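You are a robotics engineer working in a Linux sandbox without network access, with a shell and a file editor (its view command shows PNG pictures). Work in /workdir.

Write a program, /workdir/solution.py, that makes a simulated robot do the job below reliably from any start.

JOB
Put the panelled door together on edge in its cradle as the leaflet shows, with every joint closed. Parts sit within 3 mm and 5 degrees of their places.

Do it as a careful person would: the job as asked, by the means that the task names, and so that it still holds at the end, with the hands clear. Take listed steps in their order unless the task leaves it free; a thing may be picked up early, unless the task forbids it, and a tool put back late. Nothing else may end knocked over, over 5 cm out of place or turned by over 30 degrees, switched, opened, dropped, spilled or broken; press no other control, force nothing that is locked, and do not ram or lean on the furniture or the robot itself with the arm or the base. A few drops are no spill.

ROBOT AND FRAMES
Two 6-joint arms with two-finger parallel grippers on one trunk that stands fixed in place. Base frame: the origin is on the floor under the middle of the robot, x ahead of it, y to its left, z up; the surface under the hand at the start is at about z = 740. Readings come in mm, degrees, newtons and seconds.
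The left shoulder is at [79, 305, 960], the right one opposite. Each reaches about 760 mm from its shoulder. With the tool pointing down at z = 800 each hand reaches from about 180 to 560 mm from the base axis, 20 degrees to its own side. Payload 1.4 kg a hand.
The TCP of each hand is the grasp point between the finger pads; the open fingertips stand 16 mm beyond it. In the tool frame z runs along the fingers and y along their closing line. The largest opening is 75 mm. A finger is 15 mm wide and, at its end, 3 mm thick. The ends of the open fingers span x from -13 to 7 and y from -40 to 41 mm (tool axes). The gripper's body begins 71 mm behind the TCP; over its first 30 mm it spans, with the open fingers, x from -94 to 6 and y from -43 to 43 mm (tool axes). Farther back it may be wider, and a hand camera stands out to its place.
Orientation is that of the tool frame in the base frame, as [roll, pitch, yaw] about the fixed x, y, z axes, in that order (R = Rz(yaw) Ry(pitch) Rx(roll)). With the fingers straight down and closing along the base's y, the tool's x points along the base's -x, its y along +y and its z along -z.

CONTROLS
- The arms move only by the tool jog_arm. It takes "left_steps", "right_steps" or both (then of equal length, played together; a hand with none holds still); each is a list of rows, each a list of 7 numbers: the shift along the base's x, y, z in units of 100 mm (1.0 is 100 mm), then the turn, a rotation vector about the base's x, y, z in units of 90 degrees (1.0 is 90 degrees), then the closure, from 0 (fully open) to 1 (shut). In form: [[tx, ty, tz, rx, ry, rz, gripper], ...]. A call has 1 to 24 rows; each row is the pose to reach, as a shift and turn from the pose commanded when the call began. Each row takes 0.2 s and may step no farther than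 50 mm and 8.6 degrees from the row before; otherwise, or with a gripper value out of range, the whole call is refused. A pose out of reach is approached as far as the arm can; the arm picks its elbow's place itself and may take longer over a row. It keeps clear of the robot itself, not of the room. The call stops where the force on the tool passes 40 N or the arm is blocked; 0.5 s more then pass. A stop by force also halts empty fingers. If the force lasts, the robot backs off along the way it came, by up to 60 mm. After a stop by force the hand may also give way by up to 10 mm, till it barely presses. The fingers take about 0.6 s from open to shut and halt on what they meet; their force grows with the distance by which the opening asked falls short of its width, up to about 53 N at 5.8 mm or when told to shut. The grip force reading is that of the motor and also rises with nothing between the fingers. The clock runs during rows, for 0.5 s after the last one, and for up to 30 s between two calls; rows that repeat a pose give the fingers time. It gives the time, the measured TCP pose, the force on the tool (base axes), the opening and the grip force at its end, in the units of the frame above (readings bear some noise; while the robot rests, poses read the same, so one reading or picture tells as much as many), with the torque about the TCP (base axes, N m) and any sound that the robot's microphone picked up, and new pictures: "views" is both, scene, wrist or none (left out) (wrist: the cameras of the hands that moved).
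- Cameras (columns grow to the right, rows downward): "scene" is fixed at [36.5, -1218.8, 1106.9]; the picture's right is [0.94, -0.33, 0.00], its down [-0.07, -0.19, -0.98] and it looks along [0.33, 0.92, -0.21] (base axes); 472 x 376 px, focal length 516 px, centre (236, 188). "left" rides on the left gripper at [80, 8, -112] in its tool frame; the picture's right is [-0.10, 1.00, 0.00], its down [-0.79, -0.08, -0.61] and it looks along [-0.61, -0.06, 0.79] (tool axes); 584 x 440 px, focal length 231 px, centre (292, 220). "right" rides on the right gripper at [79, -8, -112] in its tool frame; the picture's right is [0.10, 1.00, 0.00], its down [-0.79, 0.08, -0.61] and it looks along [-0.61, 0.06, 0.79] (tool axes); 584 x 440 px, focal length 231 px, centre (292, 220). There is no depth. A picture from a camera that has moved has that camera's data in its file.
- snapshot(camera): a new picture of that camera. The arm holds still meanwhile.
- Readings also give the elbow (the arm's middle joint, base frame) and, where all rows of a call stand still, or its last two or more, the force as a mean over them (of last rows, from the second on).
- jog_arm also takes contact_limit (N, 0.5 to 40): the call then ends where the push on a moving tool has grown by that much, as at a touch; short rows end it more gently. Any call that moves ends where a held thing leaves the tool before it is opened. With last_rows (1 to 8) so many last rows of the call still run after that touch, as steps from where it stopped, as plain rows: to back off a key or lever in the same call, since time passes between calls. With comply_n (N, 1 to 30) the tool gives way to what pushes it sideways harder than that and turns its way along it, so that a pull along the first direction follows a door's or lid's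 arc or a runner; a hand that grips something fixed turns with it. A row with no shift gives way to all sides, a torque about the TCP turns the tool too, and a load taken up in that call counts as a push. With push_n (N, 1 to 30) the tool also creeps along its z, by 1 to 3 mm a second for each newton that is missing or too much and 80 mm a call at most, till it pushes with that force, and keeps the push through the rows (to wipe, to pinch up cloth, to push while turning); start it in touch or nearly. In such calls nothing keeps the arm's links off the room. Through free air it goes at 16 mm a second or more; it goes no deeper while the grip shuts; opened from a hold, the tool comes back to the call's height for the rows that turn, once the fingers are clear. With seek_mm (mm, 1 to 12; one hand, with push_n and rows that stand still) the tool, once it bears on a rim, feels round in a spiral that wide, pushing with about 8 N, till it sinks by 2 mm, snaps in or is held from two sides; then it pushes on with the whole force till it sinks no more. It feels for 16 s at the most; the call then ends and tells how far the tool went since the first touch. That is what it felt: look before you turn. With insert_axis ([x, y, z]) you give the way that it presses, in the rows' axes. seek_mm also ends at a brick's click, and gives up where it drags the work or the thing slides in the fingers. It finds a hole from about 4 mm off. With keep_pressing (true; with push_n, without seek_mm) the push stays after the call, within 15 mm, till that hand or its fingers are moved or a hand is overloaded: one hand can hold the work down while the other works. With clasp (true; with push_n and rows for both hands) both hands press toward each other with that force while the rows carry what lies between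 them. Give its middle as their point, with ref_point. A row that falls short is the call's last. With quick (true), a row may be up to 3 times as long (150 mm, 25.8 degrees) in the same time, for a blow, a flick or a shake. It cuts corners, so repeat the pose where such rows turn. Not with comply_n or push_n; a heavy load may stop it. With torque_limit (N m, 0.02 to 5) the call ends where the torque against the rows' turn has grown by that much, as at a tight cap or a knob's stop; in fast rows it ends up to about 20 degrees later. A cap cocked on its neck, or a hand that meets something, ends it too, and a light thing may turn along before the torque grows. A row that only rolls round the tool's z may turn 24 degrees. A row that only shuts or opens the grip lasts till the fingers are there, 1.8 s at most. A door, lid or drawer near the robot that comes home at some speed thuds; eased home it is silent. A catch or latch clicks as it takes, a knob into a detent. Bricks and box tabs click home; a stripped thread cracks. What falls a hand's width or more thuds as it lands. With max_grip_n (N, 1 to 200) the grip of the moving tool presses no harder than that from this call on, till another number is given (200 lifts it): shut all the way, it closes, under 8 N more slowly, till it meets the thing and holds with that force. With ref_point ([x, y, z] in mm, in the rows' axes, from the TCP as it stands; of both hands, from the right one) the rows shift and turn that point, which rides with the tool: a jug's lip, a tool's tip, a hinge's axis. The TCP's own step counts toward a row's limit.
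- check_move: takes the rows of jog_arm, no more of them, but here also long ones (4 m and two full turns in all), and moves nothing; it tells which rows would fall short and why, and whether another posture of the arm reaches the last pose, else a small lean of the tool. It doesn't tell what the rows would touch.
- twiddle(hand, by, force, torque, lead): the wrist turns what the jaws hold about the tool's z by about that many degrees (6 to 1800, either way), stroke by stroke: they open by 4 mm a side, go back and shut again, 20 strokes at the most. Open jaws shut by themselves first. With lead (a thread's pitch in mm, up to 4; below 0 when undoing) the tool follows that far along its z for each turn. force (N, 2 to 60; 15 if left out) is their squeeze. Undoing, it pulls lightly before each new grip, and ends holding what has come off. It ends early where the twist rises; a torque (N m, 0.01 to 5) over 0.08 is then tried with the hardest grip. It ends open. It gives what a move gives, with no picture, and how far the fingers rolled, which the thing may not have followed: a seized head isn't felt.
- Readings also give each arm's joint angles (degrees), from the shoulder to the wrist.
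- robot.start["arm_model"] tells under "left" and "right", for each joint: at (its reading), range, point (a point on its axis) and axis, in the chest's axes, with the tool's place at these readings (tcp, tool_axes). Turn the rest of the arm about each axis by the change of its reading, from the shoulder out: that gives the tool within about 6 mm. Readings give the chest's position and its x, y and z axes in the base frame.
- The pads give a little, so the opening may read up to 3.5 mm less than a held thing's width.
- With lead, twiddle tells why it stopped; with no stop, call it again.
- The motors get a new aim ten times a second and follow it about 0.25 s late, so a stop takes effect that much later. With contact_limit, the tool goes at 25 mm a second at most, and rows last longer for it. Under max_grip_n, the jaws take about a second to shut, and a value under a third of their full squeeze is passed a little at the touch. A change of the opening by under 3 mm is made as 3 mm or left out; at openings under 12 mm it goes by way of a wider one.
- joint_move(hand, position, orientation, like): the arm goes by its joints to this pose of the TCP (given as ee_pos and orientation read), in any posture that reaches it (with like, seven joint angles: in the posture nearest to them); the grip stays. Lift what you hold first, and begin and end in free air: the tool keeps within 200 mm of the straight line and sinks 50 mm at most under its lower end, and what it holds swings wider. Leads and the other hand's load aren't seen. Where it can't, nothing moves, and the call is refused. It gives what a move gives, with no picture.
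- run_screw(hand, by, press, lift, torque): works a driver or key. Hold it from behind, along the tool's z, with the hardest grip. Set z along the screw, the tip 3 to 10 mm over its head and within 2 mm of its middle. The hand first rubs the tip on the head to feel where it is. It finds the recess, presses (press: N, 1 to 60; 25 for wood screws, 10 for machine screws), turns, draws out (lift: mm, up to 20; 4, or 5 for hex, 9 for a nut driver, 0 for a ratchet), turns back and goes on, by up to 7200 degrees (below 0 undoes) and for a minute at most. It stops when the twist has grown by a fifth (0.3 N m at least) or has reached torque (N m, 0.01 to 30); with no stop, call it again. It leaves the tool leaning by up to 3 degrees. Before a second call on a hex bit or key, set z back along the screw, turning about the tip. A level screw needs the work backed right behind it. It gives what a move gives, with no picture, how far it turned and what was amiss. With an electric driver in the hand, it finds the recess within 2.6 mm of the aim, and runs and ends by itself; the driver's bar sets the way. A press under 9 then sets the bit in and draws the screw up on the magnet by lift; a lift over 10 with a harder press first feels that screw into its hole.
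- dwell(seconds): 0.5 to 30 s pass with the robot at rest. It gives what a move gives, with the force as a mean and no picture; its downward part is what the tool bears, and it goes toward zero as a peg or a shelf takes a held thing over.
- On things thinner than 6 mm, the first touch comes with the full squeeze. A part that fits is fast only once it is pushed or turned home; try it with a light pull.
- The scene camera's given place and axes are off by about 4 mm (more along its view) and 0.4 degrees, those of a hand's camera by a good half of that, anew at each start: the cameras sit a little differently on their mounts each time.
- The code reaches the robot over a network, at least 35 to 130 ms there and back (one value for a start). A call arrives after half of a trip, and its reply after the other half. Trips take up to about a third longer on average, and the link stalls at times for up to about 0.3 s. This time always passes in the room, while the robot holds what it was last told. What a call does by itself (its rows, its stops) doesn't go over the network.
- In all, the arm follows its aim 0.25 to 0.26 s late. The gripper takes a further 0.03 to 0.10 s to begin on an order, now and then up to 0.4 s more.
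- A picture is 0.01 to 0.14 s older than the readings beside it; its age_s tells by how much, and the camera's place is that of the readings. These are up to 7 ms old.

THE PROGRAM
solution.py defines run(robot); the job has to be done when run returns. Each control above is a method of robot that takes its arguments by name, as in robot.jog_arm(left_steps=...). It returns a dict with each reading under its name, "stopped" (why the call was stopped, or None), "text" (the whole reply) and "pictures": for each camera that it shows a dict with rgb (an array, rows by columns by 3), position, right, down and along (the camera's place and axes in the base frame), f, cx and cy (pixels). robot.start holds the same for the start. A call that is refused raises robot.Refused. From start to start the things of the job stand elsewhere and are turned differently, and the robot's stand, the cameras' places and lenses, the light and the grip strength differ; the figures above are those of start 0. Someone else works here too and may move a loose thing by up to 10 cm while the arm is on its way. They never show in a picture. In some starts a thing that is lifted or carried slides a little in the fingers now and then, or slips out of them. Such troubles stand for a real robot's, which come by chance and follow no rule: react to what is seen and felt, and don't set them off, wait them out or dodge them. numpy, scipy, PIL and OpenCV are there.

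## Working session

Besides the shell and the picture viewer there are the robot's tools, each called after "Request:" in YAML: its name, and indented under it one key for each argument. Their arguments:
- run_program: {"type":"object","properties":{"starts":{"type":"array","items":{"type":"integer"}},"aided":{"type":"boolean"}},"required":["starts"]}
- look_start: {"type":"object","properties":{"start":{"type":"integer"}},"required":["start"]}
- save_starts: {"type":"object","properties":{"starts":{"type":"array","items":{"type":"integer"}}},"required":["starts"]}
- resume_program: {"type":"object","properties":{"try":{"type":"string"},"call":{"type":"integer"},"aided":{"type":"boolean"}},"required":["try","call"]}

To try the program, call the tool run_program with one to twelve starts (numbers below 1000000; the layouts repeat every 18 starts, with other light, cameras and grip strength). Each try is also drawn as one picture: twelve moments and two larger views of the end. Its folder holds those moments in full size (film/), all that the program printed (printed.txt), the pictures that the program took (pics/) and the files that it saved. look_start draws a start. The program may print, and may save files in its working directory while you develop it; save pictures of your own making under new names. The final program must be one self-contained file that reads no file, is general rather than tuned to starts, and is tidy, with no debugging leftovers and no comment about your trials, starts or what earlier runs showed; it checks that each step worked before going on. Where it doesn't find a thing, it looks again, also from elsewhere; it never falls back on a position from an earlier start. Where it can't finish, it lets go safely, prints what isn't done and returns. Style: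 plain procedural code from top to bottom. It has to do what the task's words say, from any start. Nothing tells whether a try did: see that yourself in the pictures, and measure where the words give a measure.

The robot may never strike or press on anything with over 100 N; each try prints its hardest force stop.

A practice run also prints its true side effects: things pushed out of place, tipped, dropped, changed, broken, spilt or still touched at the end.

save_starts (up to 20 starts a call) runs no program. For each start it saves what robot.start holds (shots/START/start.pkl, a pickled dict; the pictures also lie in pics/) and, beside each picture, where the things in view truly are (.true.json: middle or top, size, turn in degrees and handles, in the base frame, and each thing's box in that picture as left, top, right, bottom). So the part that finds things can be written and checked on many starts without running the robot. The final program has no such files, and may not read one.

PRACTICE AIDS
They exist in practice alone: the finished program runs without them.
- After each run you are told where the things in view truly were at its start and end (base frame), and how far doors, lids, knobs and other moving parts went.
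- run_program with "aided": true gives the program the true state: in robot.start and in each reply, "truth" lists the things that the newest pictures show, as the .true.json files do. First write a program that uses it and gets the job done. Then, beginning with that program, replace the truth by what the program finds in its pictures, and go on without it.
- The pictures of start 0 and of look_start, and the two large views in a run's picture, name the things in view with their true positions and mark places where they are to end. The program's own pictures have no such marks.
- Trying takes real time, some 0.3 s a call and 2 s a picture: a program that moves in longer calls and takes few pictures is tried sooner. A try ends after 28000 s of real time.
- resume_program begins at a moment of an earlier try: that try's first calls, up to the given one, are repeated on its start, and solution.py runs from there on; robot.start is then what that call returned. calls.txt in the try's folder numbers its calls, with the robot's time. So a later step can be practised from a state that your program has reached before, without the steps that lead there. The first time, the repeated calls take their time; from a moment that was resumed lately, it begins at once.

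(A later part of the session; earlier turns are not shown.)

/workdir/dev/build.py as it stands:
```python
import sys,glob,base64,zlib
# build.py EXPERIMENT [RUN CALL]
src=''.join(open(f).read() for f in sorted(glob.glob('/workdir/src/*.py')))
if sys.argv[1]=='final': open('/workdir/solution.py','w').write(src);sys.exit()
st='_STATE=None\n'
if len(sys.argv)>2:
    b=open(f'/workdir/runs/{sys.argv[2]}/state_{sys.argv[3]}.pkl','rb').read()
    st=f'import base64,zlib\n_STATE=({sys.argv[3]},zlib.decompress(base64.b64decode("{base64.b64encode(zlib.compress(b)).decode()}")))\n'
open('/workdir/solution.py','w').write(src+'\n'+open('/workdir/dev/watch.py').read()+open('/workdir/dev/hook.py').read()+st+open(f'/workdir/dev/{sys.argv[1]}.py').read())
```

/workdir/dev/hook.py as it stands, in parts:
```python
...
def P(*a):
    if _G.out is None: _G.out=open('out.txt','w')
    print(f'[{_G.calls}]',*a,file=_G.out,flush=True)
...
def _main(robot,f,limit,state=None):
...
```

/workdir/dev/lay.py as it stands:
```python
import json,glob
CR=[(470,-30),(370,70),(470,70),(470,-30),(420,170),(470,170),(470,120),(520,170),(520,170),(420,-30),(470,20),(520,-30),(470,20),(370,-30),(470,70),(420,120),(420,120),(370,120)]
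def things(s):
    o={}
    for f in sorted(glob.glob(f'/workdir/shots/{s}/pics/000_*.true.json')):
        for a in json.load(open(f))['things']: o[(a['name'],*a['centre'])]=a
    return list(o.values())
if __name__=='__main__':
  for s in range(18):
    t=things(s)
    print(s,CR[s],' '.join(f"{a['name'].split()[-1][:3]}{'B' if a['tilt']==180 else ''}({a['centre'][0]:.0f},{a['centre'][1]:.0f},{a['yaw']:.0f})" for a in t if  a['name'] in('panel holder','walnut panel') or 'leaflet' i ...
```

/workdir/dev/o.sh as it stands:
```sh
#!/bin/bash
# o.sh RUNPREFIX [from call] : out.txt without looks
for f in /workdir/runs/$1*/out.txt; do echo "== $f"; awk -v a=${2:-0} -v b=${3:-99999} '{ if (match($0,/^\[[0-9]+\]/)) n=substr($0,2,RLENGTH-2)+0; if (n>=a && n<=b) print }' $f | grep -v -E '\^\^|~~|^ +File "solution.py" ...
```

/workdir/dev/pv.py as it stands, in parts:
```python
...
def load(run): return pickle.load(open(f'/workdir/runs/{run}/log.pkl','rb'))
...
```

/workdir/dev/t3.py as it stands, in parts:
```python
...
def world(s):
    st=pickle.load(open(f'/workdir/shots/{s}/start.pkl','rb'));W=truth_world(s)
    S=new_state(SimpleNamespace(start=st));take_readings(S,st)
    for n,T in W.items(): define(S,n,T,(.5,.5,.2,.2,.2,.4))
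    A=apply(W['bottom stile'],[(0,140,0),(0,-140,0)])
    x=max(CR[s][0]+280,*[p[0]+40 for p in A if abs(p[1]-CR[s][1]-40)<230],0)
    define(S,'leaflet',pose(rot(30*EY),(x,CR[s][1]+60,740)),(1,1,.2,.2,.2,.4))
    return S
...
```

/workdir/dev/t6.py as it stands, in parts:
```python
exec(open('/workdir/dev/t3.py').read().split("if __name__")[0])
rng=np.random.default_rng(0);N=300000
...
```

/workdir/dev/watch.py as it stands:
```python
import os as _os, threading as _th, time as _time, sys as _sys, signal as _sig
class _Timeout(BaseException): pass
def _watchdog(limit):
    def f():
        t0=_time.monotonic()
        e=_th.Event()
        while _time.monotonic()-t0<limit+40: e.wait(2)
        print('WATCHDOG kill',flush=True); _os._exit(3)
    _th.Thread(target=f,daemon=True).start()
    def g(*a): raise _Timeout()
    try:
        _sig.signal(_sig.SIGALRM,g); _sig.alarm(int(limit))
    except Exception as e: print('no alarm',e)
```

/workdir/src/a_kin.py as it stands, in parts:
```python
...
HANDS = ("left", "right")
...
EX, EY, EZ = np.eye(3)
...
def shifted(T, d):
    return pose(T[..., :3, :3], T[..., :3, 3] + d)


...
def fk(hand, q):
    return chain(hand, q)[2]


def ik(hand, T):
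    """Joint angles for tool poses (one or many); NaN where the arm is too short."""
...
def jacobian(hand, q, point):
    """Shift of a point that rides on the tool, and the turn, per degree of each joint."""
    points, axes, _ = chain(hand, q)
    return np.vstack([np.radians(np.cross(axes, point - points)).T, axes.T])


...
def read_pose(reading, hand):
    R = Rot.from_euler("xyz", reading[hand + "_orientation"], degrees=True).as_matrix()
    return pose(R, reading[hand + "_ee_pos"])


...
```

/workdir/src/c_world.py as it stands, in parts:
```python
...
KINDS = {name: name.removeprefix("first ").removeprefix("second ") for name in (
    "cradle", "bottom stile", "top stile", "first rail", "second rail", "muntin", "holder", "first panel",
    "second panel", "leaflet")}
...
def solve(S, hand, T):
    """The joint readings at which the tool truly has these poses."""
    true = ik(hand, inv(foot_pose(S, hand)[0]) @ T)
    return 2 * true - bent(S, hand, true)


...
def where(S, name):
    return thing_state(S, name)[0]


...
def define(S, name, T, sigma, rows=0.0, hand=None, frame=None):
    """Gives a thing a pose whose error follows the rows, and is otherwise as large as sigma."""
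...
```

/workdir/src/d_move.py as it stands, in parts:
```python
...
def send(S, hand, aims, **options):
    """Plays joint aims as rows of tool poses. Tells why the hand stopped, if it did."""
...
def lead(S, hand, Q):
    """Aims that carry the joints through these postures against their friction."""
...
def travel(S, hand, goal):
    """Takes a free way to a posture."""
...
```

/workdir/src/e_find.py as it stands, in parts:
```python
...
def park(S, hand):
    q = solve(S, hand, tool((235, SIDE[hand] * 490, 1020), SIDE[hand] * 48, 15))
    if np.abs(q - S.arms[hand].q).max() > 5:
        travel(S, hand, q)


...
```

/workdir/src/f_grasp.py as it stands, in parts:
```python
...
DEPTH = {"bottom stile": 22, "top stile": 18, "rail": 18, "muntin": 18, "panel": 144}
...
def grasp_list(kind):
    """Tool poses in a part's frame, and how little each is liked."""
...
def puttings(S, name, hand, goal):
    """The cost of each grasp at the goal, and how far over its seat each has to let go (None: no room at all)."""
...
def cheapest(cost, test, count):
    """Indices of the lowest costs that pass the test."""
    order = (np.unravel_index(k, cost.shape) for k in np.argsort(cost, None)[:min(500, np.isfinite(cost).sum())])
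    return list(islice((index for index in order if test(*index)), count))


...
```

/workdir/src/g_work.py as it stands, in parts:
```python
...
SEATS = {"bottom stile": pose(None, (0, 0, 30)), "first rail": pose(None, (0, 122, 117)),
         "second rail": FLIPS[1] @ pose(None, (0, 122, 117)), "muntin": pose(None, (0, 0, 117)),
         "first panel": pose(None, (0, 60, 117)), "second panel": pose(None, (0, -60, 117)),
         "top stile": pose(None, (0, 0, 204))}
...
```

```bash
cd /workdir; cat > dev/t18.py <<'E'
__name__='x'
exec(open('/workdir/dev/t3.py').read())
def sv(hand,q,pt):
    J=jacobian(hand,q,pt);J=np.vstack([np.degrees(J[:3])/1000,J[3:]*.1])
    return np.linalg.svd(J)[1][-1]
seen=set()
for s in range(18):
    if CR[s] in seen: continue
    seen.add(CR[s]);S=world(s);c=where(S,'cradle');print(s,CR[s])
    for n in SEATS:
        goal=c@SEATS[n];o=[]
        if n!='bottom stile':
          for h in HANDS:
            cost,height=puttings(S,n,h,goal);G=grasp_list(KINDS[n])[0]
            b=cheapest(cost,lambda k:height(k) is not None,1)
            if b:
                k,=b[0];T=shifted(goal@G[k],DEPTH[KINDS[n]]*EZ);q=solve(S,h,T)
                o.append(f"{h[0]} c{cost[k]:.1f} h{height(k)} q={np.round(q).astype(int)} sv={sv(h,q,T[:3,3]):.3f}")
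          print('   ',n,' | '.join(o))
        define(S,n,goal,.1)
E
python3 dev/t18.py
```

```text
0 (470, -30)
    first rail l c0.2 h0 q=[ 39  24 137 -47 126  15] sv=0.036 | r c0.2 h0 q=[ 57  44  96 -17 142  28] sv=0.030
    second rail l c0.2 h0 q=[ 60  54  76  -4 145  31] sv=0.026 | r c0.2 h0 q=[ 30  20 146 -54 118  11] sv=0.036
    muntin l c0.2 h0 q=[ 52  36 112 -29 138  24] sv=0.033 | r c0.2 h0 q=[ 46  30 126 -38 133  20] sv=0.035
    first panel l c0.5 h12 q=[ 20  30  62  57  35 -54] sv=0.022 | r c0.5 h72 q=[ 27  34  57  51  39 -45] sv=0.021
    second panel l c0.5 h72 q=[ 33  42  44  50  43 -37] sv=0.016 | r c0.5 h12 q=[ 12  29  62  69  32 -67] sv=0.021
    top stile l c1.8 h0 q=[ 33  49  40  70  61 -51] sv=0.016 | r c1.5 h0 q=[ 27  39  56  66  59 -58] sv=0.025
1 (370, 70)
    first rail l c1.3 h0 q=[ 29 -10 152  -9 111  19] sv=0.046 | r c0.2 h0 q=[ 72  55  71  13 154  47] sv=0.020
    second rail l c0.2 h0 q=[ 66  31 119 -18 149  37] sv=0.027 | r c0.2 h0 q=[ 58  17 144 -38 143  28] sv=0.029
    muntin l c0.2 h0 q=[ 56  15 148 -41 141  27] sv=0.029 | r c0.2 h0 q=[ 67  33 114 -15 150  39] sv=0.026
    first panel l c0.5 h12 q=[  9   5  93  67  31 -73] sv=0.028 | r c0.4 h48 q=[ 47  32  55  51  58 -31] sv=0.023
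    second panel l c0.2 h24 q=[ 35  18  70  66  58 -48] sv=0.032 | r c0.2 h0 q=[ 37  21  67  65  59 -45] sv=0.030
    top stile l c0.8 h0 q=[ 37  23  80  69  78 -53] sv=0.040 | r c1.1 h0 q=[ 48  39  56  66  73 -40] sv=0.026
2 (470, 70)
    first rail l c0.2 h0 q=[ 23  18 150 -57 111   8] sv=0.036 | r c0.2 h0 q=[ 62  63  58   7 146  33] sv=0.022
    second rail l c0.2 h0 q=[ 54  39 107 -25 139  25] sv=0.032 | r c0.2 h0 q=[ 44  28 130 -41 131  18] sv=0.036
    muntin l c0.2 h0 q=[ 42  26 133 -44 129  17] sv=0.036 | r c0.2 h0 q=[ 55  41 102 -22 141  26] sv=0.031
    first panel l c1.2 h48 q=[  4  28  71  69  20 -78] sv=0.017 | r c1.5 h72 q=[ 32  40  91 -60  34  15] sv=0.032
    second panel l c0.5 h72 q=[ 22  31  61  55  37 -51] sv=0.022 | r c0.5 h12 q=[ 25  32  59  52  38 -47] sv=0.021
    top stile l c1.5 h0 q=[ 23  35  63  66  58 -63] sv=0.028 | r c2.5 h0 q=[ 34  48  43  63  58 -48] sv=0.018
4 (420, 170)
    first rail l c0.7 h0 q=[  2   0 160 -40  92   1] sv=0.038
    second rail l c0.2 h0 q=[ 51  23 137 -41 137  23] sv=0.032 | r c0.2 h0 q=[ 59  34 115 -24 144  30] sv=0.030
    muntin l c0.2 h0 q=[ 32  13 158 -58 120  12] sv=0.032 | r c0.2 h0 q=[ 66  53  76   2 149  38] sv=0.024
    first panel r c1.0 h72 q=[ 45  44  82 -51  46  10] sv=0.040
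    second panel l c0.5 h72 q=[ 11  16  80  66  32 -69] sv=0.025 | r c0.5 h12 q=[ 39  31  63  38  47 -32] sv=0.024
    top stile l c0.8 h0 q=[ 7 20 89 70 75 97] sv=0.042 | r c2.7 h0 q=[ 45  50  44  50  60 -35] sv=0.018
5 (470, 170)
    first rail l c0.2 h0 q=[  2  15 156 -62  92   1] sv=0.035
    second rail l c0.2 h0 q=[ 44  28 129 -41 131  19] sv=0.036 | r c0.2 h0 q=[ 54  38 108 -25 139  25] sv=0.032
    muntin l c0.2 h0 q=[ 27  19 148 -55 115  10] sv=0.036 | r c0.2 h0 q=[ 61  58  68   0 146  32] sv=0.025
    first panel r c1.0 h72 q=[ 41  53  67 -45  42  11] sv=0.038
    second panel l c1.0 h72 q=[ 12  29  62  70  32 -68] sv=0.021 | r c0.6 h24 q=[ 33  36  62  25  38 -28] sv=0.022
    top stile l c1.4 h0 q=[ 3 31 76 72 65 93] sv=0.035 | r c3.1 h0 q=[ 40  54  41  42  51 -35] sv=0.016
6 (470, 120)
    first rail l c0.2 h0 q=[ 13  16 154 -60 102   4] sv=0.035 | r c0.7 h0 q=[ 66  79  37  -3 154  21] sv=0.015
    second rail l c0.2 h0 q=[ 50  33 119 -33 136  22] sv=0.034 | r c0.2 h0 q=[ 49  33 120 -34 135  22] sv=0.034
    muntin l c0.2 h0 q=[ 35  22 141 -50 123  13] sv=0.037 | r c0.2 h0 q=[ 59  49  87 -12 143  29] sv=0.029
    first panel r c1.0 h72 q=[ 37  45  80 -53  38  13] sv=0.035
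    second panel l c0.5 h72 q=[ 16  29  63  62  34 -60] sv=0.021 | r c0.5 h12 q=[ 30  37  52  49  41 -41] sv=0.019
    top stile l c1.2 h0 q=[ 10  31  75  69  65 101] sv=0.034 | r c2.9 h0 q=[ 36  48  49  47  52 -41] sv=0.020
7 (520, 170)
    first rail l c0.2 h0 q=[  1  22 144 -56  91   1] sv=0.040
    second rail l c0.2 h0 q=[ 39  34 120 -38 127  16] sv=0.038 | r c0.2 h0 q=[ 49  44  99 -24 135  21] sv=0.034
    muntin l c0.2 h0 q=[ 23  25 137 -51 112   8] sv=0.040 | r c0.2 h0 q=[ 57  65  56   2 142  28] sv=0.023
    first panel r c1.0 h72 q=[ 38  65  42 -35  39  13] sv=0.029
    second panel l c6.7 h72 q=[ 2 45 49 83 40 94] sv=0.019 | r c0.8 h36 q=[ 29  44  59   7  30 -17] sv=0.021
    top stile l c5.7 h0 q=[  9  46  52  78  65 100] sv=0.023 | r c4.2 h0 q=[ 33  57  42  31  41 -33] sv=0.016
9 (420, -30)
    first rail l c0.2 h0 q=[ 45  18 146 -48 132  19] sv=0.033 | r c0.2 h0 q=[ 62  40 103 -16 146  33] sv=0.028
    second rail l c0.2 h0 q=[ 65  50  83  -3 149  37] sv=0.025 | r c0.2 h0 q=[ 36  14 156 -56 123  14] sv=0.032
    muntin l c0.2 h0 q=[ 58  32 120 -27 143  29] sv=0.030 | r c0.2 h0 q=[ 53  25 134 -38 138  24] sv=0.032
    first panel l c0.4 h0 q=[ 25  22  69  62  46 -54] sv=0.028 | r c0.4 h48 q=[ 33  28  61  58  50 -45] sv=0.025
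    second panel l c0.4 h48 q=[ 39  37  46  59  53 -39] sv=0.019 | r c0.5 h0 q=[ 17  19  72  70  43 -64] sv=0.029
    top stile l c1.3 h0 q=[ 38  38  58  64  67 -48] sv=0.026 | r c1.1 h0 q=[ 34  33  66  67  69 -54] sv=0.031
10 (470, 20)
    first rail l c0.2 h0 q=[ 32  21 145 -53 120  12] sv=0.037 | r c0.2 h0 q=[ 60  52  80  -7 144  30] sv=0.027
    second rail l c0.2 h0 q=[ 57  46  93 -15 142  28] sv=0.030 | r c0.2 h0 q=[ 38  23 139 -48 125  15] sv=0.036
    muntin l c0.2 h0 q=[ 47  31 124 -37 134  20] sv=0.035 | r c0.2 h0 q=[ 51  35 115 -30 137  23] sv=0.034
    first panel l c0.5 h12 q=[ 13  29  63  66  33 -64] sv=0.021 | r c0.5 h72 q=[ 32  40  47  49  43 -38] sv=0.018
    second panel l c0.5 h72 q=[ 28  35  55  50  40 -43] sv=0.020 | r c0.5 h12 q=[ 19  29  63  59  35 -56] sv=0.022
    top stile l c1.5 h0 q=[ 28  41  54  66  60 -57] sv=0.024 | r c1.6 h0 q=[ 32  47  43  68  61 -52] sv=0.018
11 (520, -30)
    first rail l c0.2 h0 q=[ 34  30 127 -44 122  13] sv=0.039 | r c0.2 h0 q=[ 52  50  87 -16 138  24] sv=0.032
    second rail l c0.2 h0 q=[ 56  60  65  -3 141  27] sv=0.026 | r c0.2 h0 q=[ 26  26 135 -50 114   9] sv=0.040
    muntin l c0.2 h0 q=[ 47  41 103 -27 134  20] sv=0.035 | r c0.2 h0 q=[ 41  35 116 -36 128  17] sv=0.038
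    first panel l c0.6 h24 q=[ 16  39  54  50  25 -51] sv=0.015 | r c5.8 h72 q=[ 19  43  89 -71  21  27] sv=0.022
    second panel r c0.7 h24 q=[  9  41  49  68  22 -66] sv=0.013
    top stile l c2.9 h0 q=[ 25  51  42  60  46 -54] sv=0.016 | r c2.7 h0 q=[ 20  48  44  69  48 -63] sv=0.017
13 (370, -30)
    first rail l c0.2 h0 q=[ 53  13 153 -45 139  24] sv=0.029 | r c0.2 h0 q=[ 68  36 108 -10 151  40] sv=0.025
    second rail l c0.2 h0 q=[ 71  47  88   3 153  45] sv=0.023 | r c1.3 h0 q=[ 37  -5 147  -6 117  26] sv=0.044
    muntin l c0.2 h0 q=[ 65  28 125 -23 148  36] sv=0.027 | r c0.2 h0 q=[ 60  20 139 -34 144  30] sv=0.029
    first panel l c0.2 h0 q=[ 32  16  73  67  57 -50] sv=0.033 | r c0.2 h12 q=[ 40  24  63  65  60 -43] sv=0.028
    second panel l c0.3 h24 q=[ 46  35  45  68  63 -37] sv=0.019 | r c0.4 h0 q=[ 20   7  87  64  44 -61] sv=0.034
    top stile l c1.0 h0 q=[ 45  35  61  69  76 -43] sv=0.029 | r c0.9 h0 q=[ 41  28  71  70  79 -48] sv=0.036
15 (420, 120)
    first rail l c0.5 h0 q=[ 14   1 158 -38 102   7] sv=0.038 | r c0.4 h0 q=[ 70  72  43  12 155  35] sv=0.014
    second rail l c0.2 h0 q=[ 56  28 126 -32 141  27] sv=0.031 | r c0.2 h0 q=[ 55  28 127 -33 141  26] sv=0.031
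    muntin l c0.2 h0 q=[ 41  16 151 -52 128  17] sv=0.033 | r c0.2 h0 q=[ 64  44  94 -10 148  35] sv=0.027
    first panel l c3.0 h36 q=[  5  18  77  77  30 -81] sv=0.025 | r c0.8 h72 q=[ 45  46  38  44  52 -27] sv=0.015
    second panel l c0.4 h48 q=[ 21  20  71  65  44 -59] sv=0.028 | r c0.4 h0 q=[ 36  32  55  58  52 -42] sv=0.023
    top stile l c1.1 h0 q=[ 25  25  76  70  72 -64] sv=0.037 | r c2.1 h0 q=[ 44  48  43  58  62 -38] sv=0.018
17 (370, 120)
    first rail l c1.3 h0 q=[ 16 -15 156 -10 102  11] sv=0.048 | r c0.2 h0 q=[ 74  70  40  31 155  50] sv=0.012
    second rail l c0.2 h0 q=[ 63  24 132 -28 147  33] sv=0.028 | r c0.2 h0 q=[ 62  23 133 -29 146  33] sv=0.028
    muntin l c0.2 h0 q=[ 49  10 158 -50 135  21] sv=0.029 | r c0.2 h0 q=[ 70  41  99  -4 152  42] sv=0.024
    first panel l c1.8 h36 q=[  6   6  91  73  30 -79] sv=0.028 | r c0.5 h72 q=[ 49  33  61  33  55 -23] sv=0.025
    second panel l c0.3 h24 q=[ 28  13  76  69  55 -55] sv=0.035 | r c0.2 h0 q=[ 43  29  55  66  62 -40] sv=0.025
    top stile l c0.8 h0 q=[ 30  17  88  68  77 -59] sv=0.044 | r c1.3 h0 q=[ 50  46  45  65  71 -36] sv=0.019
```

```bash
cd /workdir; cat > dev/ex13.py <<'E'
def _ex(S):
    _G.verbose=0
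    hand='left';arm=S.arms[hand]
    park(S,'right')
    for name,q0 in (('rail',[47,31,124,-37,134,20]),('panel',[20,30,62,57,35,-54]),('stile',[23,35,63,66,58,-63])):
        T0=shifted(fk(hand,np.array(q0,float)),(0,0,130 if name=='rail' else 60))
        travel(S,hand,ik(hand,T0))
        for lift,rows in ((12,1),(12,4),(25,3)):
            E=[];EQ=[]
            Qd=ik(hand,np.array([shifted(T0,(0,0,z)) for z in np.linspace(lift,0,rows+1)[1:]]));qu=ik(hand,shifted(T0,(0,0,lift)))
            for k in range(6):
                send(S,hand,lead(S,hand,np.array([qu,qu])))
                send(S,hand,lead(S,hand,np.array([*Qd,Qd[-1],Qd[-1]])))
                E.append(fk(hand,arm.q)[:3,3]-T0[:3,3]);EQ.append(arm.q-Qd[-1])
            P(name,lift,rows,'dq',Qd[-1]-qu);
            for e,q in zip(E,EQ): P('     ',e,q)
def run(robot): _main(robot,_ex,400,_STATE)
E
python3 dev/build.py ex13
```

```text
(no output)
```

Request:
run_program:
  starts: [0]

```text
start 0: the program ran to its end; ended at 57 s after 39 calls; force stops 0; side effects: none; picture: runs/022_start0/film.png
truly, at the start (base frame, mm): ash stile middle [597.0, 9.0, 758.0], turned -73.0 degrees; ash stile middle [494.0, 339.0, 758.0], turned 25.0 degrees; ash rail middle [347.0, -213.0, 750.0], turned -106.0 degrees; ash rail middle [339.0, -420.0, 750.0], turned -97.0 degrees; ash muntin middle [338.0, -339.0, 750.0], turned -79.0 degrees; walnut panel middle [544.0, -334.0, 823.0], turned -123.0 degrees; walnut panel middle [588.0, -363.0, 823.0], turned -123.0 degrees; model drawer middle [326.0, 595.0, 760.0], turned -87.0 degrees; model drawer middle [439.0, 595.0, 760.0], turned -90.0 degrees; model drawer middle [552.0, 595.0, 760.0], turned -93.0 degrees; striped model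 door middle [331.0, 725.0, 793.0], turned -90.0 degrees; striped model door middle [369.0, 725.0, 793.0], turned -90.0 degrees; panel holder middle [566.0, -348.0, 752.0], turned -123.0 degrees; narrow model backboard middle [411.0, 725.0, 793.0], turned -90.0 degrees; narrow model backboard middle [449.0, 725.0, 793.0], turned -90.0 degrees; back holder middle [430.0, 725.0, 753.0], turned -90.0 degrees
truly, at the end (base frame, mm): ash stile middle [597.0, 9.0, 758.0], turned -73.0 degrees; ash stile middle [494.0, 339.0, 758.0], turned 25.0 degrees; ash rail middle [347.0, -213.0, 750.0], turned -106.0 degrees; ash rail middle [339.0, -420.0, 750.0], turned -97.0 degrees; ash muntin middle [338.0, -339.0, 750.0], turned -79.0 degrees; walnut panel middle [544.0, -334.0, 823.0], turned -123.0 degrees; walnut panel middle [588.0, -363.0, 823.0], turned -123.0 degrees; panel holder middle [566.0, -348.0, 752.0], turned -123.0 degrees; leaflet middle [812.0, -51.0, 873.0], turned -89.0 degrees
  r = _umath_linalg.det(a, signature=signature)
EXC LinAlgError('SVD did not converge')
```

```bash
cd /workdir; dev/o.sh 022
```

```text
== /workdir/runs/022_start0/out.txt
[14] rail 12 1 dq [ 0.    0.96  1.73 -2.69  0.    0.  ]
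[14]       [0.61 0.25 2.21] [-0.04 -0.18  0.02 -0.31  0.06 -0.29]
[14]       [ 0.21 -1.45  1.61] [ 0.14  0.04 -0.22 -0.13  0.09 -0.15]
[14]       [ 0.01 -2.25  2.01] [ 0.22  0.01 -0.07 -0.53  0.11 -0.12]
[14]       [1.11 0.15 2.51] [-0.1  -0.11 -0.24 -0.02 -0.02 -0.27]
[14]       [-0.69 -0.75  2.41] [ 0.14 -0.33  0.16 -0.33  0.02 -0.18]
[14]       [ 0.61 -1.25  2.61] [ 0.05 -0.14  0.09 -0.73  0.03  0.05]
[26] rail 12 4 dq [ 0.    0.96  1.73 -2.69  0.    0.  ]
[26]       [ 0.01 -1.45  4.71] [ 0.11 -0.31 -0.53  0.49  0.02  0.15]
[26]       [-0.79 -0.75  2.91] [ 0.11 -0.41  0.06 -0.07 -0.13 -0.2 ]
[26]       [ 0.81 -1.15  5.11] [ 0.08 -0.29 -0.27 -0.3   0.19 -0.05]
[26]       [-0.09 -1.05  5.01] [ 0.13 -0.41 -0.28  0.09  0.1  -0.06]
[26]       [-0.79 -0.75  4.31] [ 0.15 -0.46 -0.25  0.4   0.08  0.02]
[26]       [-0.09 -1.05  4.81] [ 0.11 -0.38 -0.36  0.28  0.06 -0.  ]
[38] rail 25 3 dq [ 0.    1.86  3.73 -5.59  0.    0.  ]
[38]       [-0.69 -0.25  2.41] [ 0.09 -0.36  0.09 -0.07  0.03 -0.05]
[38]       [-0.89 -1.05  3.01] [ 0.17 -0.28 -0.35  0.6   0.05  0.09]
[38]       [ 0.21 -0.85  3.01] [ 0.05 -0.21 -0.24  0.08 -0.02 -0.02]
[38]       [-0.79 -0.55  2.31] [ 0.11 -0.28 -0.17  0.4  -0.    0.05]
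[38]       [ 0.01 -1.35  1.91] [ 0.1  -0.16  0.18 -0.69 -0.03 -0.01]
[38]       [ 0.01 -1.35  1.71] [ 0.12 -0.05 -0.12 -0.16  0.04  0.03]
[39] Traceback (most recent call last):
    try: f(S)
    send(S,hand,lead(S,hand,np.array([qu,qu])))
  File "solution.py", line 676, in send
    Q = np.vstack([steps_between(hand, a, b, 45, 7.8) for a, b in zip([arm.aim, *aims], aims)])
  File "solution.py", line 631, in steps_between
    np.linalg.norm(turn_of(T[1:] @ inv(T[:-1])), axis=1).max() / turn)
  File "solution.py", line 42, in turn_of
    return Rot.from_matrix(T[..., :3, :3]).as_rotvec(degrees=True)
  File "scipy/spatial/transform/_rotation.pyx", line 1159, in scipy.spatial.transform._rotation.Rotation.from_matrix
    u, s, vh = gufunc(a, signature=signature)
    raise LinAlgError("SVD did not converge")
numpy.linalg.LinAlgError: SVD did not converge

[39] MARK end t=57.5 cpu=0 real=16
```

```bash
cd /workdir; cat > dev/t19.py <<'E'
exec(open('/workdir/dev/base.py').read())
L=pickle.load(open(f'runs/022_start0/log.pkl','rb'))
for l in L[2:20]:
    r=l['reply'];q=ik('left',read_pose(r,'left'));j=np.array(r['left_joint angles']);qr=ik('right',read_pose(r,'right'))
    print(l['n'],r['t'],q,j,r['left_ee_pos'],r['left_orientation'],'| R',r['right_ee_pos'],r['right_joint angles'])
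print(L[10]['reply']['text']);print(np.array(L[10]['args']['left_steps']))
E
python3 dev/t19.py
```

```text
3 8.1 [ 46.91  12.97 111.49  -6.47 134.1   20.05] [ 46.9  12.9   0.  111.5  -6.5 134.   20. ] [461.7, 24.1, 995.9] [179.3, 70.3, -180.0] | R [234.1, -491.1, 1019.5] [-47.4, -6.7, 0.0, 101.1, 70.4, 90.5, 0.4]
4 9.2 [ 46.96  13.21 113.06  -8.74 134.06  19.71] [ 46.9  13.2   0.  113.1  -8.7 134.   19.7] [460.9, 24.5, 989.5] [179.4, 70.6, 179.9] | R [234.1, -491.1, 1019.5] [-47.4, -6.7, 0.0, 101.2, 70.4, 90.5, 0.4]
5 10.2 [ 46.86  13.13 111.67  -7.   134.01  19.76] [ 46.9  13.1   0.  111.7  -7.  134.   19.7] [462.3, 24.0, 994.8] [179.0, 70.4, 179.6] | R [234.0, -491.0, 1019.4] [-47.4, -6.7, 0.0, 101.2, 70.4, 90.5, 0.4]
6 11.3 [ 47.14  13.43 112.82  -8.56 134.09  19.85] [ 47.1  13.4   0.  112.8  -8.6 134.1  19.8] [460.5, 22.8, 988.9] [179.4, 70.5, 179.8] | R [234.0, -491.0, 1019.4] [-47.4, -6.7, 0.0, 101.2, 70.4, 90.5, 0.4]
7 12.3 [ 46.85  13.25 111.43  -6.71 134.08  19.78] [ 46.8  13.2   0.  111.5  -6.8 134.   19.7] [462.6, 24.0, 994.7] [178.6, 70.3, 179.3] | R [233.9, -491.0, 1019.4] [-47.4, -6.7, 0.0, 101.2, 70.4, 90.5, 0.4]
8 13.5 [ 47.22  13.4  112.97  -8.96 134.11  19.88] [ 47.2  13.4   0.  113.   -9.  134.1  19.8] [460.3, 22.0, 989.3] [-179.9, 70.7, -179.6] | R [233.9, -491.0, 1019.3] [-47.4, -6.7, 0.0, 101.2, 70.4, 90.5, 0.4]
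9 14.5 [ 46.95  13.3  111.47  -6.93 134.11  19.76] [ 46.9  13.3   0.  111.4  -6.8 134.   19.8] [462.4, 23.1, 994.7] [178.8, 70.4, 179.4] | R [233.8, -490.9, 1019.3] [-47.4, -6.7, 0.0, 101.2, 70.4, 90.5, 0.4]
10 15.6 [ 46.9   13.28 112.8   -8.45 133.98  19.73] [ 46.9  13.3   0.  112.8  -8.5 134.   19.8] [461.4, 24.4, 989.8] [179.3, 70.5, 179.8] | R [233.8, -490.9, 1019.2] [-47.4, -6.7, 0.0, 101.2, 70.4, 90.5, 0.3]
11 16.6 [ 46.89  12.99 112.01  -7.05 134.03  19.74] [ 46.9  13.    0.  111.9  -6.9 134.   19.7] [461.3, 24.8, 993.7] [178.6, 70.3, 179.2] | R [233.8, -490.9, 1019.2] [-47.4, -6.7, 0.0, 101.3, 70.4, 90.5, 0.3]
12 17.7 [ 47.14  13.07 113.2   -8.76 134.02  19.82] [ 47.1  13.1   0.  113.2  -8.8 134.   19.8] [459.6, 23.5, 989.7] [179.8, 70.6, -179.9] | R [234.0, -490.8, 1019.3] [-47.4, -6.7, 0.0, 101.3, 70.4, 90.5, 0.3]
13 18.7 [ 46.85  12.88 111.56  -6.21 133.99  20.09] [ 46.8  12.9   0.  111.5  -6.2 134.   20. ] [461.3, 24.9, 995.3] [179.0, 70.1, 179.7] | R [234.0, -490.8, 1019.3] [-47.4, -6.7, 0.0, 101.3, 70.4, 90.5, 0.3]
14 19.8 [ 47.05  13.25 113.13  -9.16 134.03  20.05] [ 47.1  13.2   0.  113.1  -9.1 134.   20.1] [460.9, 23.0, 989.9] [-178.9, 70.8, -178.5] | R [233.9, -490.7, 1019.2] [-47.4, -6.8, 0.0, 101.3, 70.4, 90.5, 0.3]
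15 20.8 [ 46.98  12.88 111.52  -6.2  133.94  20.01] [ 47.   12.9   0.  111.5  -6.2 133.9  20. ] [460.7, 23.8, 995.5] [178.9, 70.1, 179.4] | R [233.9, -490.7, 1019.2] [-47.4, -6.8, 0.0, 101.3, 70.4, 90.5, 0.3]
16 22.5 [ 47.11  13.08 112.51  -7.94 134.02  20.15] [ 47.1  13.1   0.  112.5  -8.  134.   20.1] [460.3, 22.8, 992.0] [-179.6, 70.5, -179.2] | R [233.8, -490.7, 1019.2] [-47.4, -6.8, 0.0, 101.3, 70.3, 90.5, 0.3]
17 23.5 [ 46.86  12.91 111.8   -6.52 133.92  19.96] [ 46.9  13.    0.  111.8  -6.6 134.   20. ] [461.1, 24.9, 994.2] [178.8, 70.1, 179.4] | R [233.8, -490.7, 1019.1] [-47.4, -6.8, 0.0, 101.3, 70.3, 90.5, 0.3]
18 25.2 [ 47.11  12.98 113.1   -8.5  133.87  19.8 ] [ 47.2  13.1   0.  113.   -8.5 134.   19.8] [459.5, 23.5, 990.2] [179.7, 70.5, 179.9] | R [233.8, -490.6, 1019.1] [-47.4, -6.8, 0.0, 101.4, 70.3, 90.5, 0.3]
19 26.2 [ 46.81  12.99 111.33  -6.23 134.    19.91] [ 46.8  13.    0.  111.4  -6.3 134.   19.9] [462.2, 24.6, 996.1] [178.8, 70.2, 179.5] | R [233.7, -490.6, 1019.1] [-47.4, -6.8, 0.0, 101.4, 70.3, 90.5, 0.3]
20 27.9 [ 47.08  13.1  112.77  -8.73 134.19  19.95] [ 47.1  13.1   0.  112.8  -8.6 134.1  20. ] [461.1, 23.1, 992.4] [-179.2, 70.9, -178.7] | R [233.7, -490.6, 1019.0] [-47.4, -6.8, 0.0, 101.4, 70.3, 90.5, 0.3]
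t: 16.6
left_ee_pos: [461.3, 24.8, 993.7]
left_orientation: [178.6, 70.3, 179.2]
left_force: [-0.5, 1.3, -4.0]
left_torque: [-0.02, -0.08, 0.02]
left_width: 75.0
left_finger_force: 0.1
left_joint angles: [46.9, 13.0, 0.0, 111.9, -6.9, 134.0, 19.7]
left_elbow: [114.1, 242.0, 1217.0]
right_ee_pos: [233.8, -490.9, 1019.2]
right_orientation: [-179.6, 15.1, 132.2]
right_force: [2.4, -2.4, 2.0]
right_torque: [0.05, 0.02, -0.02]
right_width: 75.0
right_finger_force: 0.0
right_joint angles: [-47.4, -6.7, 0.0, 101.3, 70.4, 90.5, 0.3]
right_elbow: [53.0, -291.9, 1221.9]
left joints allow a turn about the tool's z of: [140.0, -100.0]
chest position: [0.1, 0.1, 960.0]
chest axes: [[1.0, 0.0, 0.0], [0.0, 1.0, 0.0], [0.0, 0.0, 1.0]]
[[ 0.01 -0.02  0.18 -0.   -0.   -0.    0.  ]
 [ 0.01 -0.02  0.18 -0.   -0.   -0.    0.  ]]
```

```bash
cd /workdir; cat > dev/ex13.py <<'E'
def _ex(S):
    _G.verbose=0
    hand='left';arm=S.arms[hand]
    park(S,'right')
    for name,q0 in (('rail',[47,31,124,-37,134,20]),('stile',[23,35,63,66,58,-63])):
        T0=shifted(fk(hand,np.array(q0,float)),(0,0,130 if name=='rail' else 0))
        q0=ik(hand,T0);travel(S,hand,q0)
        for d,rows,still in (((0,2.5,2.5,-3,0,0),1,1),((0,2.5,2.5,-3,0,0),1,6),((0,2.5,2.5,-3,0,0),6,1),((2,2.5,2.5,-3,2,2),2,1)):
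            E=[];EQ=[]
            qu=q0-np.array(d)*(1,2,2,2,1,1)*.75
            for k in range(6):
                send(S,hand,[qu,qu]);u=arm.q-qu
                send(S,hand,[*np.linspace(qu,q0,rows+1)[1:],*[q0]*still])
                P(name,d,rows,still,fk(hand,arm.q)[:3,3]-T0[:3,3],arm.q-q0,u)
def run(robot): _main(robot,_ex,400,_STATE)
E
python3 dev/build.py ex13
```

```text
(no output)
```

Request:
run_program:
  starts: [0]

```text
start 0: the program ran to its end; ended at 138 s after 99 calls; force stops 0; side effects: none; picture: runs/023_start0/film.png
truly, at the start (base frame, mm): ash stile middle [597.0, 9.0, 758.0], turned -73.0 degrees; ash stile middle [494.0, 339.0, 758.0], turned 25.0 degrees; ash rail middle [347.0, -213.0, 750.0], turned -106.0 degrees; ash rail middle [339.0, -420.0, 750.0], turned -97.0 degrees; ash muntin middle [338.0, -339.0, 750.0], turned -79.0 degrees; walnut panel middle [544.0, -334.0, 823.0], turned -123.0 degrees; walnut panel middle [588.0, -363.0, 823.0], turned -123.0 degrees; model drawer middle [326.0, 595.0, 760.0], turned -87.0 degrees; model drawer middle [439.0, 595.0, 760.0], turned -90.0 degrees; model drawer middle [552.0, 595.0, 760.0], turned -93.0 degrees; striped model door middle [331.0, 725.0, 793.0], turned -90.0 degrees; striped model door middle [369.0, 725.0, 793.0], turned -90.0 degrees; panel holder middle [566.0, -348.0, 752.0], turned -123.0 degrees; narrow model backboard middle [411.0, 725.0, 793.0], turned -90.0 degrees; narrow model backboard middle [449.0, 725.0, 793.0], turned -90.0 degrees; back holder middle [430.0, 725.0, 753.0], turned -90.0 degrees
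truly, at the end (base frame, mm): ash stile middle [597.0, 9.0, 758.0], turned -73.0 degrees; ash stile middle [494.0, 339.0, 758.0], turned 25.0 degrees; ash rail middle [347.0, -213.0, 750.0], turned -106.0 degrees; ash rail middle [339.0, -420.0, 750.0], turned -97.0 degrees; ash muntin middle [338.0, -339.0, 750.0], turned -79.0 degrees; walnut panel middle [544.0, -334.0, 823.0], turned -123.0 degrees; walnut panel middle [588.0, -363.0, 823.0], turned -123.0 degrees; leaflet middle [812.0, -51.0, 873.0], turned -89.0 degrees; panel holder middle [566.0, -348.0, 752.0], turned -123.0 degrees
```

```bash
cd /workdir; dev/o.sh 023
```

```text
== /workdir/runs/023_start0/out.txt
[4] rail (0, 2.5, 2.5, -3, 0, 0) 1 1 [-1.09 -2.55  4.01] [ 0.24 -0.22 -0.95  1.47 -0.17  0.27] [ 0.08  1.01  0.69 -1.22 -0.25  0.11]
[6] rail (0, 2.5, 2.5, -3, 0, 0) 1 1 [ 0.21 -2.55  3.81] [ 0.11 -0.05 -1.01  1.16 -0.26  0.16] [ 0.12  1.6   0.72 -1.66 -0.23  0.1 ]
[8] rail (0, 2.5, 2.5, -3, 0, 0) 1 1 [-0.59 -2.85  4.01] [ 0.2  -0.17 -0.89  1.16 -0.28  0.18] [ 0.04  1.6   0.58 -1.81 -0.16  0.1 ]
[10] rail (0, 2.5, 2.5, -3, 0, 0) 1 1 [-0.59 -1.75  5.81] [ 0.13 -0.38 -1.19  1.86 -0.18  0.26] [ 0.12  1.74  0.13 -1.1  -0.34  0.06]
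[12] rail (0, 2.5, 2.5, -3, 0, 0) 1 1 [-1.39 -1.55  3.51] [ 0.18 -0.39 -0.51  1.04 -0.2   0.21] [ 0.12  1.36  0.95 -1.69 -0.32  0.04]
[14] rail (0, 2.5, 2.5, -3, 0, 0) 1 1 [-0.99 -0.85  3.71] [ 0.07 -0.46 -0.46  1.   -0.3   0.13] [ 0.13  1.02  0.96 -1.32 -0.22  0.08]
[16] rail (0, 2.5, 2.5, -3, 0, 0) 1 6 [-0.59 -0.45  7.61] [ 0.02 -0.82 -0.67  1.18 -0.2   0.18] [-0.06  0.99  0.85 -1.42 -0.37  0.03]
[18] rail (0, 2.5, 2.5, -3, 0, 0) 1 6 [-0.89 -2.15  5.51] [ 0.17 -0.47 -0.79  1.2  -0.29  0.17] [ 0.15  1.22  1.24 -1.93 -0.18  0.1 ]
[20] rail (0, 2.5, 2.5, -3, 0, 0) 1 6 [ 0.01 -1.35  8.51] [ 0.03 -0.75 -0.87  1.12 -0.27  0.15] [ 0.04  1.2   0.48 -1.11 -0.41  0.07]
[22] rail (0, 2.5, 2.5, -3, 0, 0) 1 6 [-1.49 -1.85  8.51] [ 0.22 -0.92 -0.67  1.13 -0.19  0.21] [-0.03  0.81  0.86 -1.17 -0.25  0.03]
[24] rail (0, 2.5, 2.5, -3, 0, 0) 1 6 [-1.49 -1.65  9.51] [ 0.2  -1.02 -0.77  1.34 -0.2   0.2 ] [ 0.14  1.1   0.49 -0.91 -0.2   0.09]
[26] rail (0, 2.5, 2.5, -3, 0, 0) 1 6 [-1.19 -1.75  8.41] [ 0.15 -0.93 -0.6   1.   -0.35  0.13] [ 0.12  0.94  0.65 -0.77 -0.25  0.09]
[28] rail (0, 2.5, 2.5, -3, 0, 0) 6 1 [-0.99 -1.35  8.71] [ 0.1  -0.92 -0.8   1.35 -0.31  0.17] [-0.05  0.85  0.88 -0.91 -0.22  0.17]
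[30] rail (0, 2.5, 2.5, -3, 0, 0) 6 1 [ 0.21 -0.95  9.61] [-0.01 -0.97 -0.44  0.34 -0.22  0.12] [-0.07  1.46  0.4  -1.04 -0.24  0.09]
[32] rail (0, 2.5, 2.5, -3, 0, 0) 6 1 [-0.09 -0.25 10.01] [-0.05 -1.11 -0.47  0.64 -0.27  0.04] [-0.08  1.38  0.52 -1.27 -0.32  0.01]
[34] rail (0, 2.5, 2.5, -3, 0, 0) 6 1 [-0.39 -0.25  9.91] [-0.01 -1.14 -0.41  0.62 -0.24  0.06] [-0.    0.89  1.55 -1.77 -0.24  0.01]
[36] rail (0, 2.5, 2.5, -3, 0, 0) 6 1 [-0.19 -1.05 10.31] [ 0.04 -1.03 -0.64  0.77 -0.19  0.13] [-0.04  0.64  1.31 -1.51 -0.35  0.02]
[38] rail (0, 2.5, 2.5, -3, 0, 0) 6 1 [ 0.21 -1.25 11.31] [ 0.02 -1.03 -0.88  1.   -0.22  0.14] [-0.05  1.02  1.11 -1.49 -0.28  0.01]
[40] rail (2, 2.5, 2.5, -3, 2, 2) 2 1 [1.41 1.45 8.81] [-0.39 -0.85 -1.06  1.68 -0.64 -0.45] [ 0.27  1.35  0.57 -1.2   0.93  0.76]
[42] rail (2, 2.5, 2.5, -3, 2, 2) 2 1 [ 0.51 -0.05  5.81] [-0.13 -0.51 -0.77  1.13 -0.46 -0.54] [ 0.31  1.01  1.37 -1.7   0.81  0.52]
[44] rail (2, 2.5, 2.5, -3, 2, 2) 2 1 [1.71 1.65 6.61] [-0.41 -0.65 -0.67  0.96 -0.6  -0.65] [ 0.53  1.04  1.34 -1.84  0.84  0.56]
[46] rail (2, 2.5, 2.5, -3, 2, 2) 2 1 [2.51 1.55 8.31] [-0.5  -0.64 -1.19  1.56 -0.7  -0.68] [ 0.36  1.51  0.54 -1.54  0.78  0.51]
[48] rail (2, 2.5, 2.5, -3, 2, 2) 2 1 [1.01 3.35 7.51] [-0.48 -1.   -0.56  1.34 -0.58 -0.7 ] [ 0.36  1.08  1.39 -1.91  0.81  0.29]
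[50] rail (2, 2.5, 2.5, -3, 2, 2) 2 1 [ 1.11 -0.15  7.31] [-0.2  -0.58 -0.94  1.16 -0.57 -0.73] [ 0.28  0.87  0.95 -1.42  0.52  0.41]
[53] stile (0, 2.5, 2.5, -3, 0, 0) 1 1 [-1.72  1.95 11.  ] [-0.02 -1.64  0.24  0.28  0.33  0.03] [-0.02  1.49  0.94 -0.9   0.37  0.07]
[55] stile (0, 2.5, 2.5, -3, 0, 0) 1 1 [-2.02  2.05  9.9 ] [-0.02 -1.77  0.7  -0.04  0.33  0.04] [-0.09  1.38  1.26 -1.06  0.35 -0.01]
[57] stile (0, 2.5, 2.5, -3, 0, 0) 1 1 [-1.12  0.35 11.3 ] [ 0.12 -1.21 -0.51  0.62  0.33  0.14] [ 0.02  1.68  0.66 -0.93  0.3   0.09]
[59] stile (0, 2.5, 2.5, -3, 0, 0) 1 1 [-1.82  0.65 10.6 ] [ 0.11 -1.34 -0.16  0.52  0.28  0.07] [-0.    0.92  1.72 -1.33  0.34  0.11]
[61] stile (0, 2.5, 2.5, -3, 0, 0) 1 1 [-1.02  0.85 11.1 ] [ 0.07 -1.   -0.85  0.99  0.34  0.05] [ 0.06  1.03  1.65 -1.45  0.38  0.13]
[63] stile (0, 2.5, 2.5, -3, 0, 0) 1 1 [-1.02  0.65 13.1 ] [ 0.08 -1.14 -1.04  1.11  0.32  0.1 ] [-0.01  1.68  0.53 -0.79  0.29  0.05]
[65] stile (0, 2.5, 2.5, -3, 0, 0) 1 6 [ 0.38  1.15 11.9 ] [-0.03 -0.66 -1.58  1.37  0.34  0.05] [ 0.01  1.66  0.33 -0.68  0.35  0.13]
[67] stile (0, 2.5, 2.5, -3, 0, 0) 1 6 [-1.02  0.45 11.7 ] [ 0.09 -1.06 -0.86  0.94  0.27  0.05] [-0.04  1.1   0.97 -0.74  0.33  0.07]
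[69] stile (0, 2.5, 2.5, -3, 0, 0) 1 6 [-1.62  1.15 11.7 ] [ 0.04 -1.33 -0.42  0.75  0.29  0.11] [ 0.    0.99  1.44 -1.16  0.36  0.06]
[71] stile (0, 2.5, 2.5, -3, 0, 0) 1 6 [-0.62 -0.15 10.9 ] [ 0.14 -0.93 -0.88  0.8   0.29  0.11] [ 0.01  1.18  1.45 -1.27  0.32  0.02]
[73] stile (0, 2.5, 2.5, -3, 0, 0) 1 6 [-0.42  0.65 10.  ] [ 0.03 -0.91 -0.72  0.74  0.24  0.04] [-0.01  1.59  0.65 -0.82  0.29  0.05]
[75] stile (0, 2.5, 2.5, -3, 0, 0) 1 6 [-0.82  0.45 11.1 ] [ 0.1  -1.15 -0.57  0.64  0.32  0.11] [-0.1   1.12  1.5  -1.25  0.31  0.01]
[77] stile (0, 2.5, 2.5, -3, 0, 0) 6 1 [-0.02  0.05 11.8 ] [ 0.1  -1.17 -0.64  0.48  0.31  0.09] [ 0.    1.33  1.28 -1.4   0.27  0.1 ]
[79] stile (0, 2.5, 2.5, -3, 0, 0) 6 1 [-0.92  0.35 12.1 ] [ 0.11 -1.43 -0.3   0.39  0.31  0.1 ] [ 0.04  1.86  0.89 -1.11  0.32  0.13]
[81] stile (0, 2.5, 2.5, -3, 0, 0) 6 1 [-1.72  0.65  8.6 ] [ 0.12 -1.2   0.04  0.32  0.34  0.17] [-0.02  1.47  0.94 -0.98  0.29  0.04]
[83] stile (0, 2.5, 2.5, -3, 0, 0) 6 1 [-0.62  0.25 12.6 ] [ 0.11 -1.02 -1.12  1.05  0.32  0.13] [-0.    1.22  1.2  -1.11  0.34  0.12]
[85] stile (0, 2.5, 2.5, -3, 0, 0) 6 1 [-1.12  1.05 11.3 ] [ 0.02 -1.44 -0.12  0.36  0.25  0.11] [ 0.03  1.01  1.51 -1.32  0.28  0.13]
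[87] stile (0, 2.5, 2.5, -3, 0, 0) 6 1 [-0.92  0.95 12.1 ] [ 0.03 -1.06 -0.95  1.08  0.25 -0.02] [ 0.04  1.76  0.51 -1.02  0.25  0.03]
[89] stile (2, 2.5, 2.5, -3, 2, 2) 2 1 [-0.42 -0.15 12.2 ] [-0.15 -0.75 -1.32  1.25 -0.6  -0.45] [ 0.44  1.62  0.14 -0.29  0.94  0.72]
[91] stile (2, 2.5, 2.5, -3, 2, 2) 2 1 [ 0.08  0.75 11.6 ] [-0.3  -0.57 -1.48  1.42 -0.67 -0.51] [ 0.45  1.26  1.25 -1.1   0.86  0.77]
[93] stile (2, 2.5, 2.5, -3, 2, 2) 2 1 [ 0.18  1.75 12.4 ] [-0.4  -1.15 -0.66  0.81 -0.64 -0.7 ] [ 0.31  1.94  0.14 -0.36  0.83  0.39]
[95] stile (2, 2.5, 2.5, -3, 2, 2) 2 1 [-0.82  1.75 13.  ] [-0.37 -1.58 -0.07  0.49 -0.69 -0.75] [ 0.38  1.85  0.3  -0.42  0.82  0.36]
[97] stile (2, 2.5, 2.5, -3, 2, 2) 2 1 [-0.02  0.85 11.2 ] [-0.3  -1.41  0.07  0.06 -0.64 -0.55] [ 0.41  1.43  1.06 -0.98  0.8   0.43]
[99] stile (2, 2.5, 2.5, -3, 2, 2) 2 1 [-0.42  1.95 12.6 ] [-0.39 -1.01 -0.99  1.21 -0.61 -0.5 ] [ 0.66  1.38  0.94 -1.01  0.9   0.82]
[99] MARK end t=138.3 cpu=0 real=38
```

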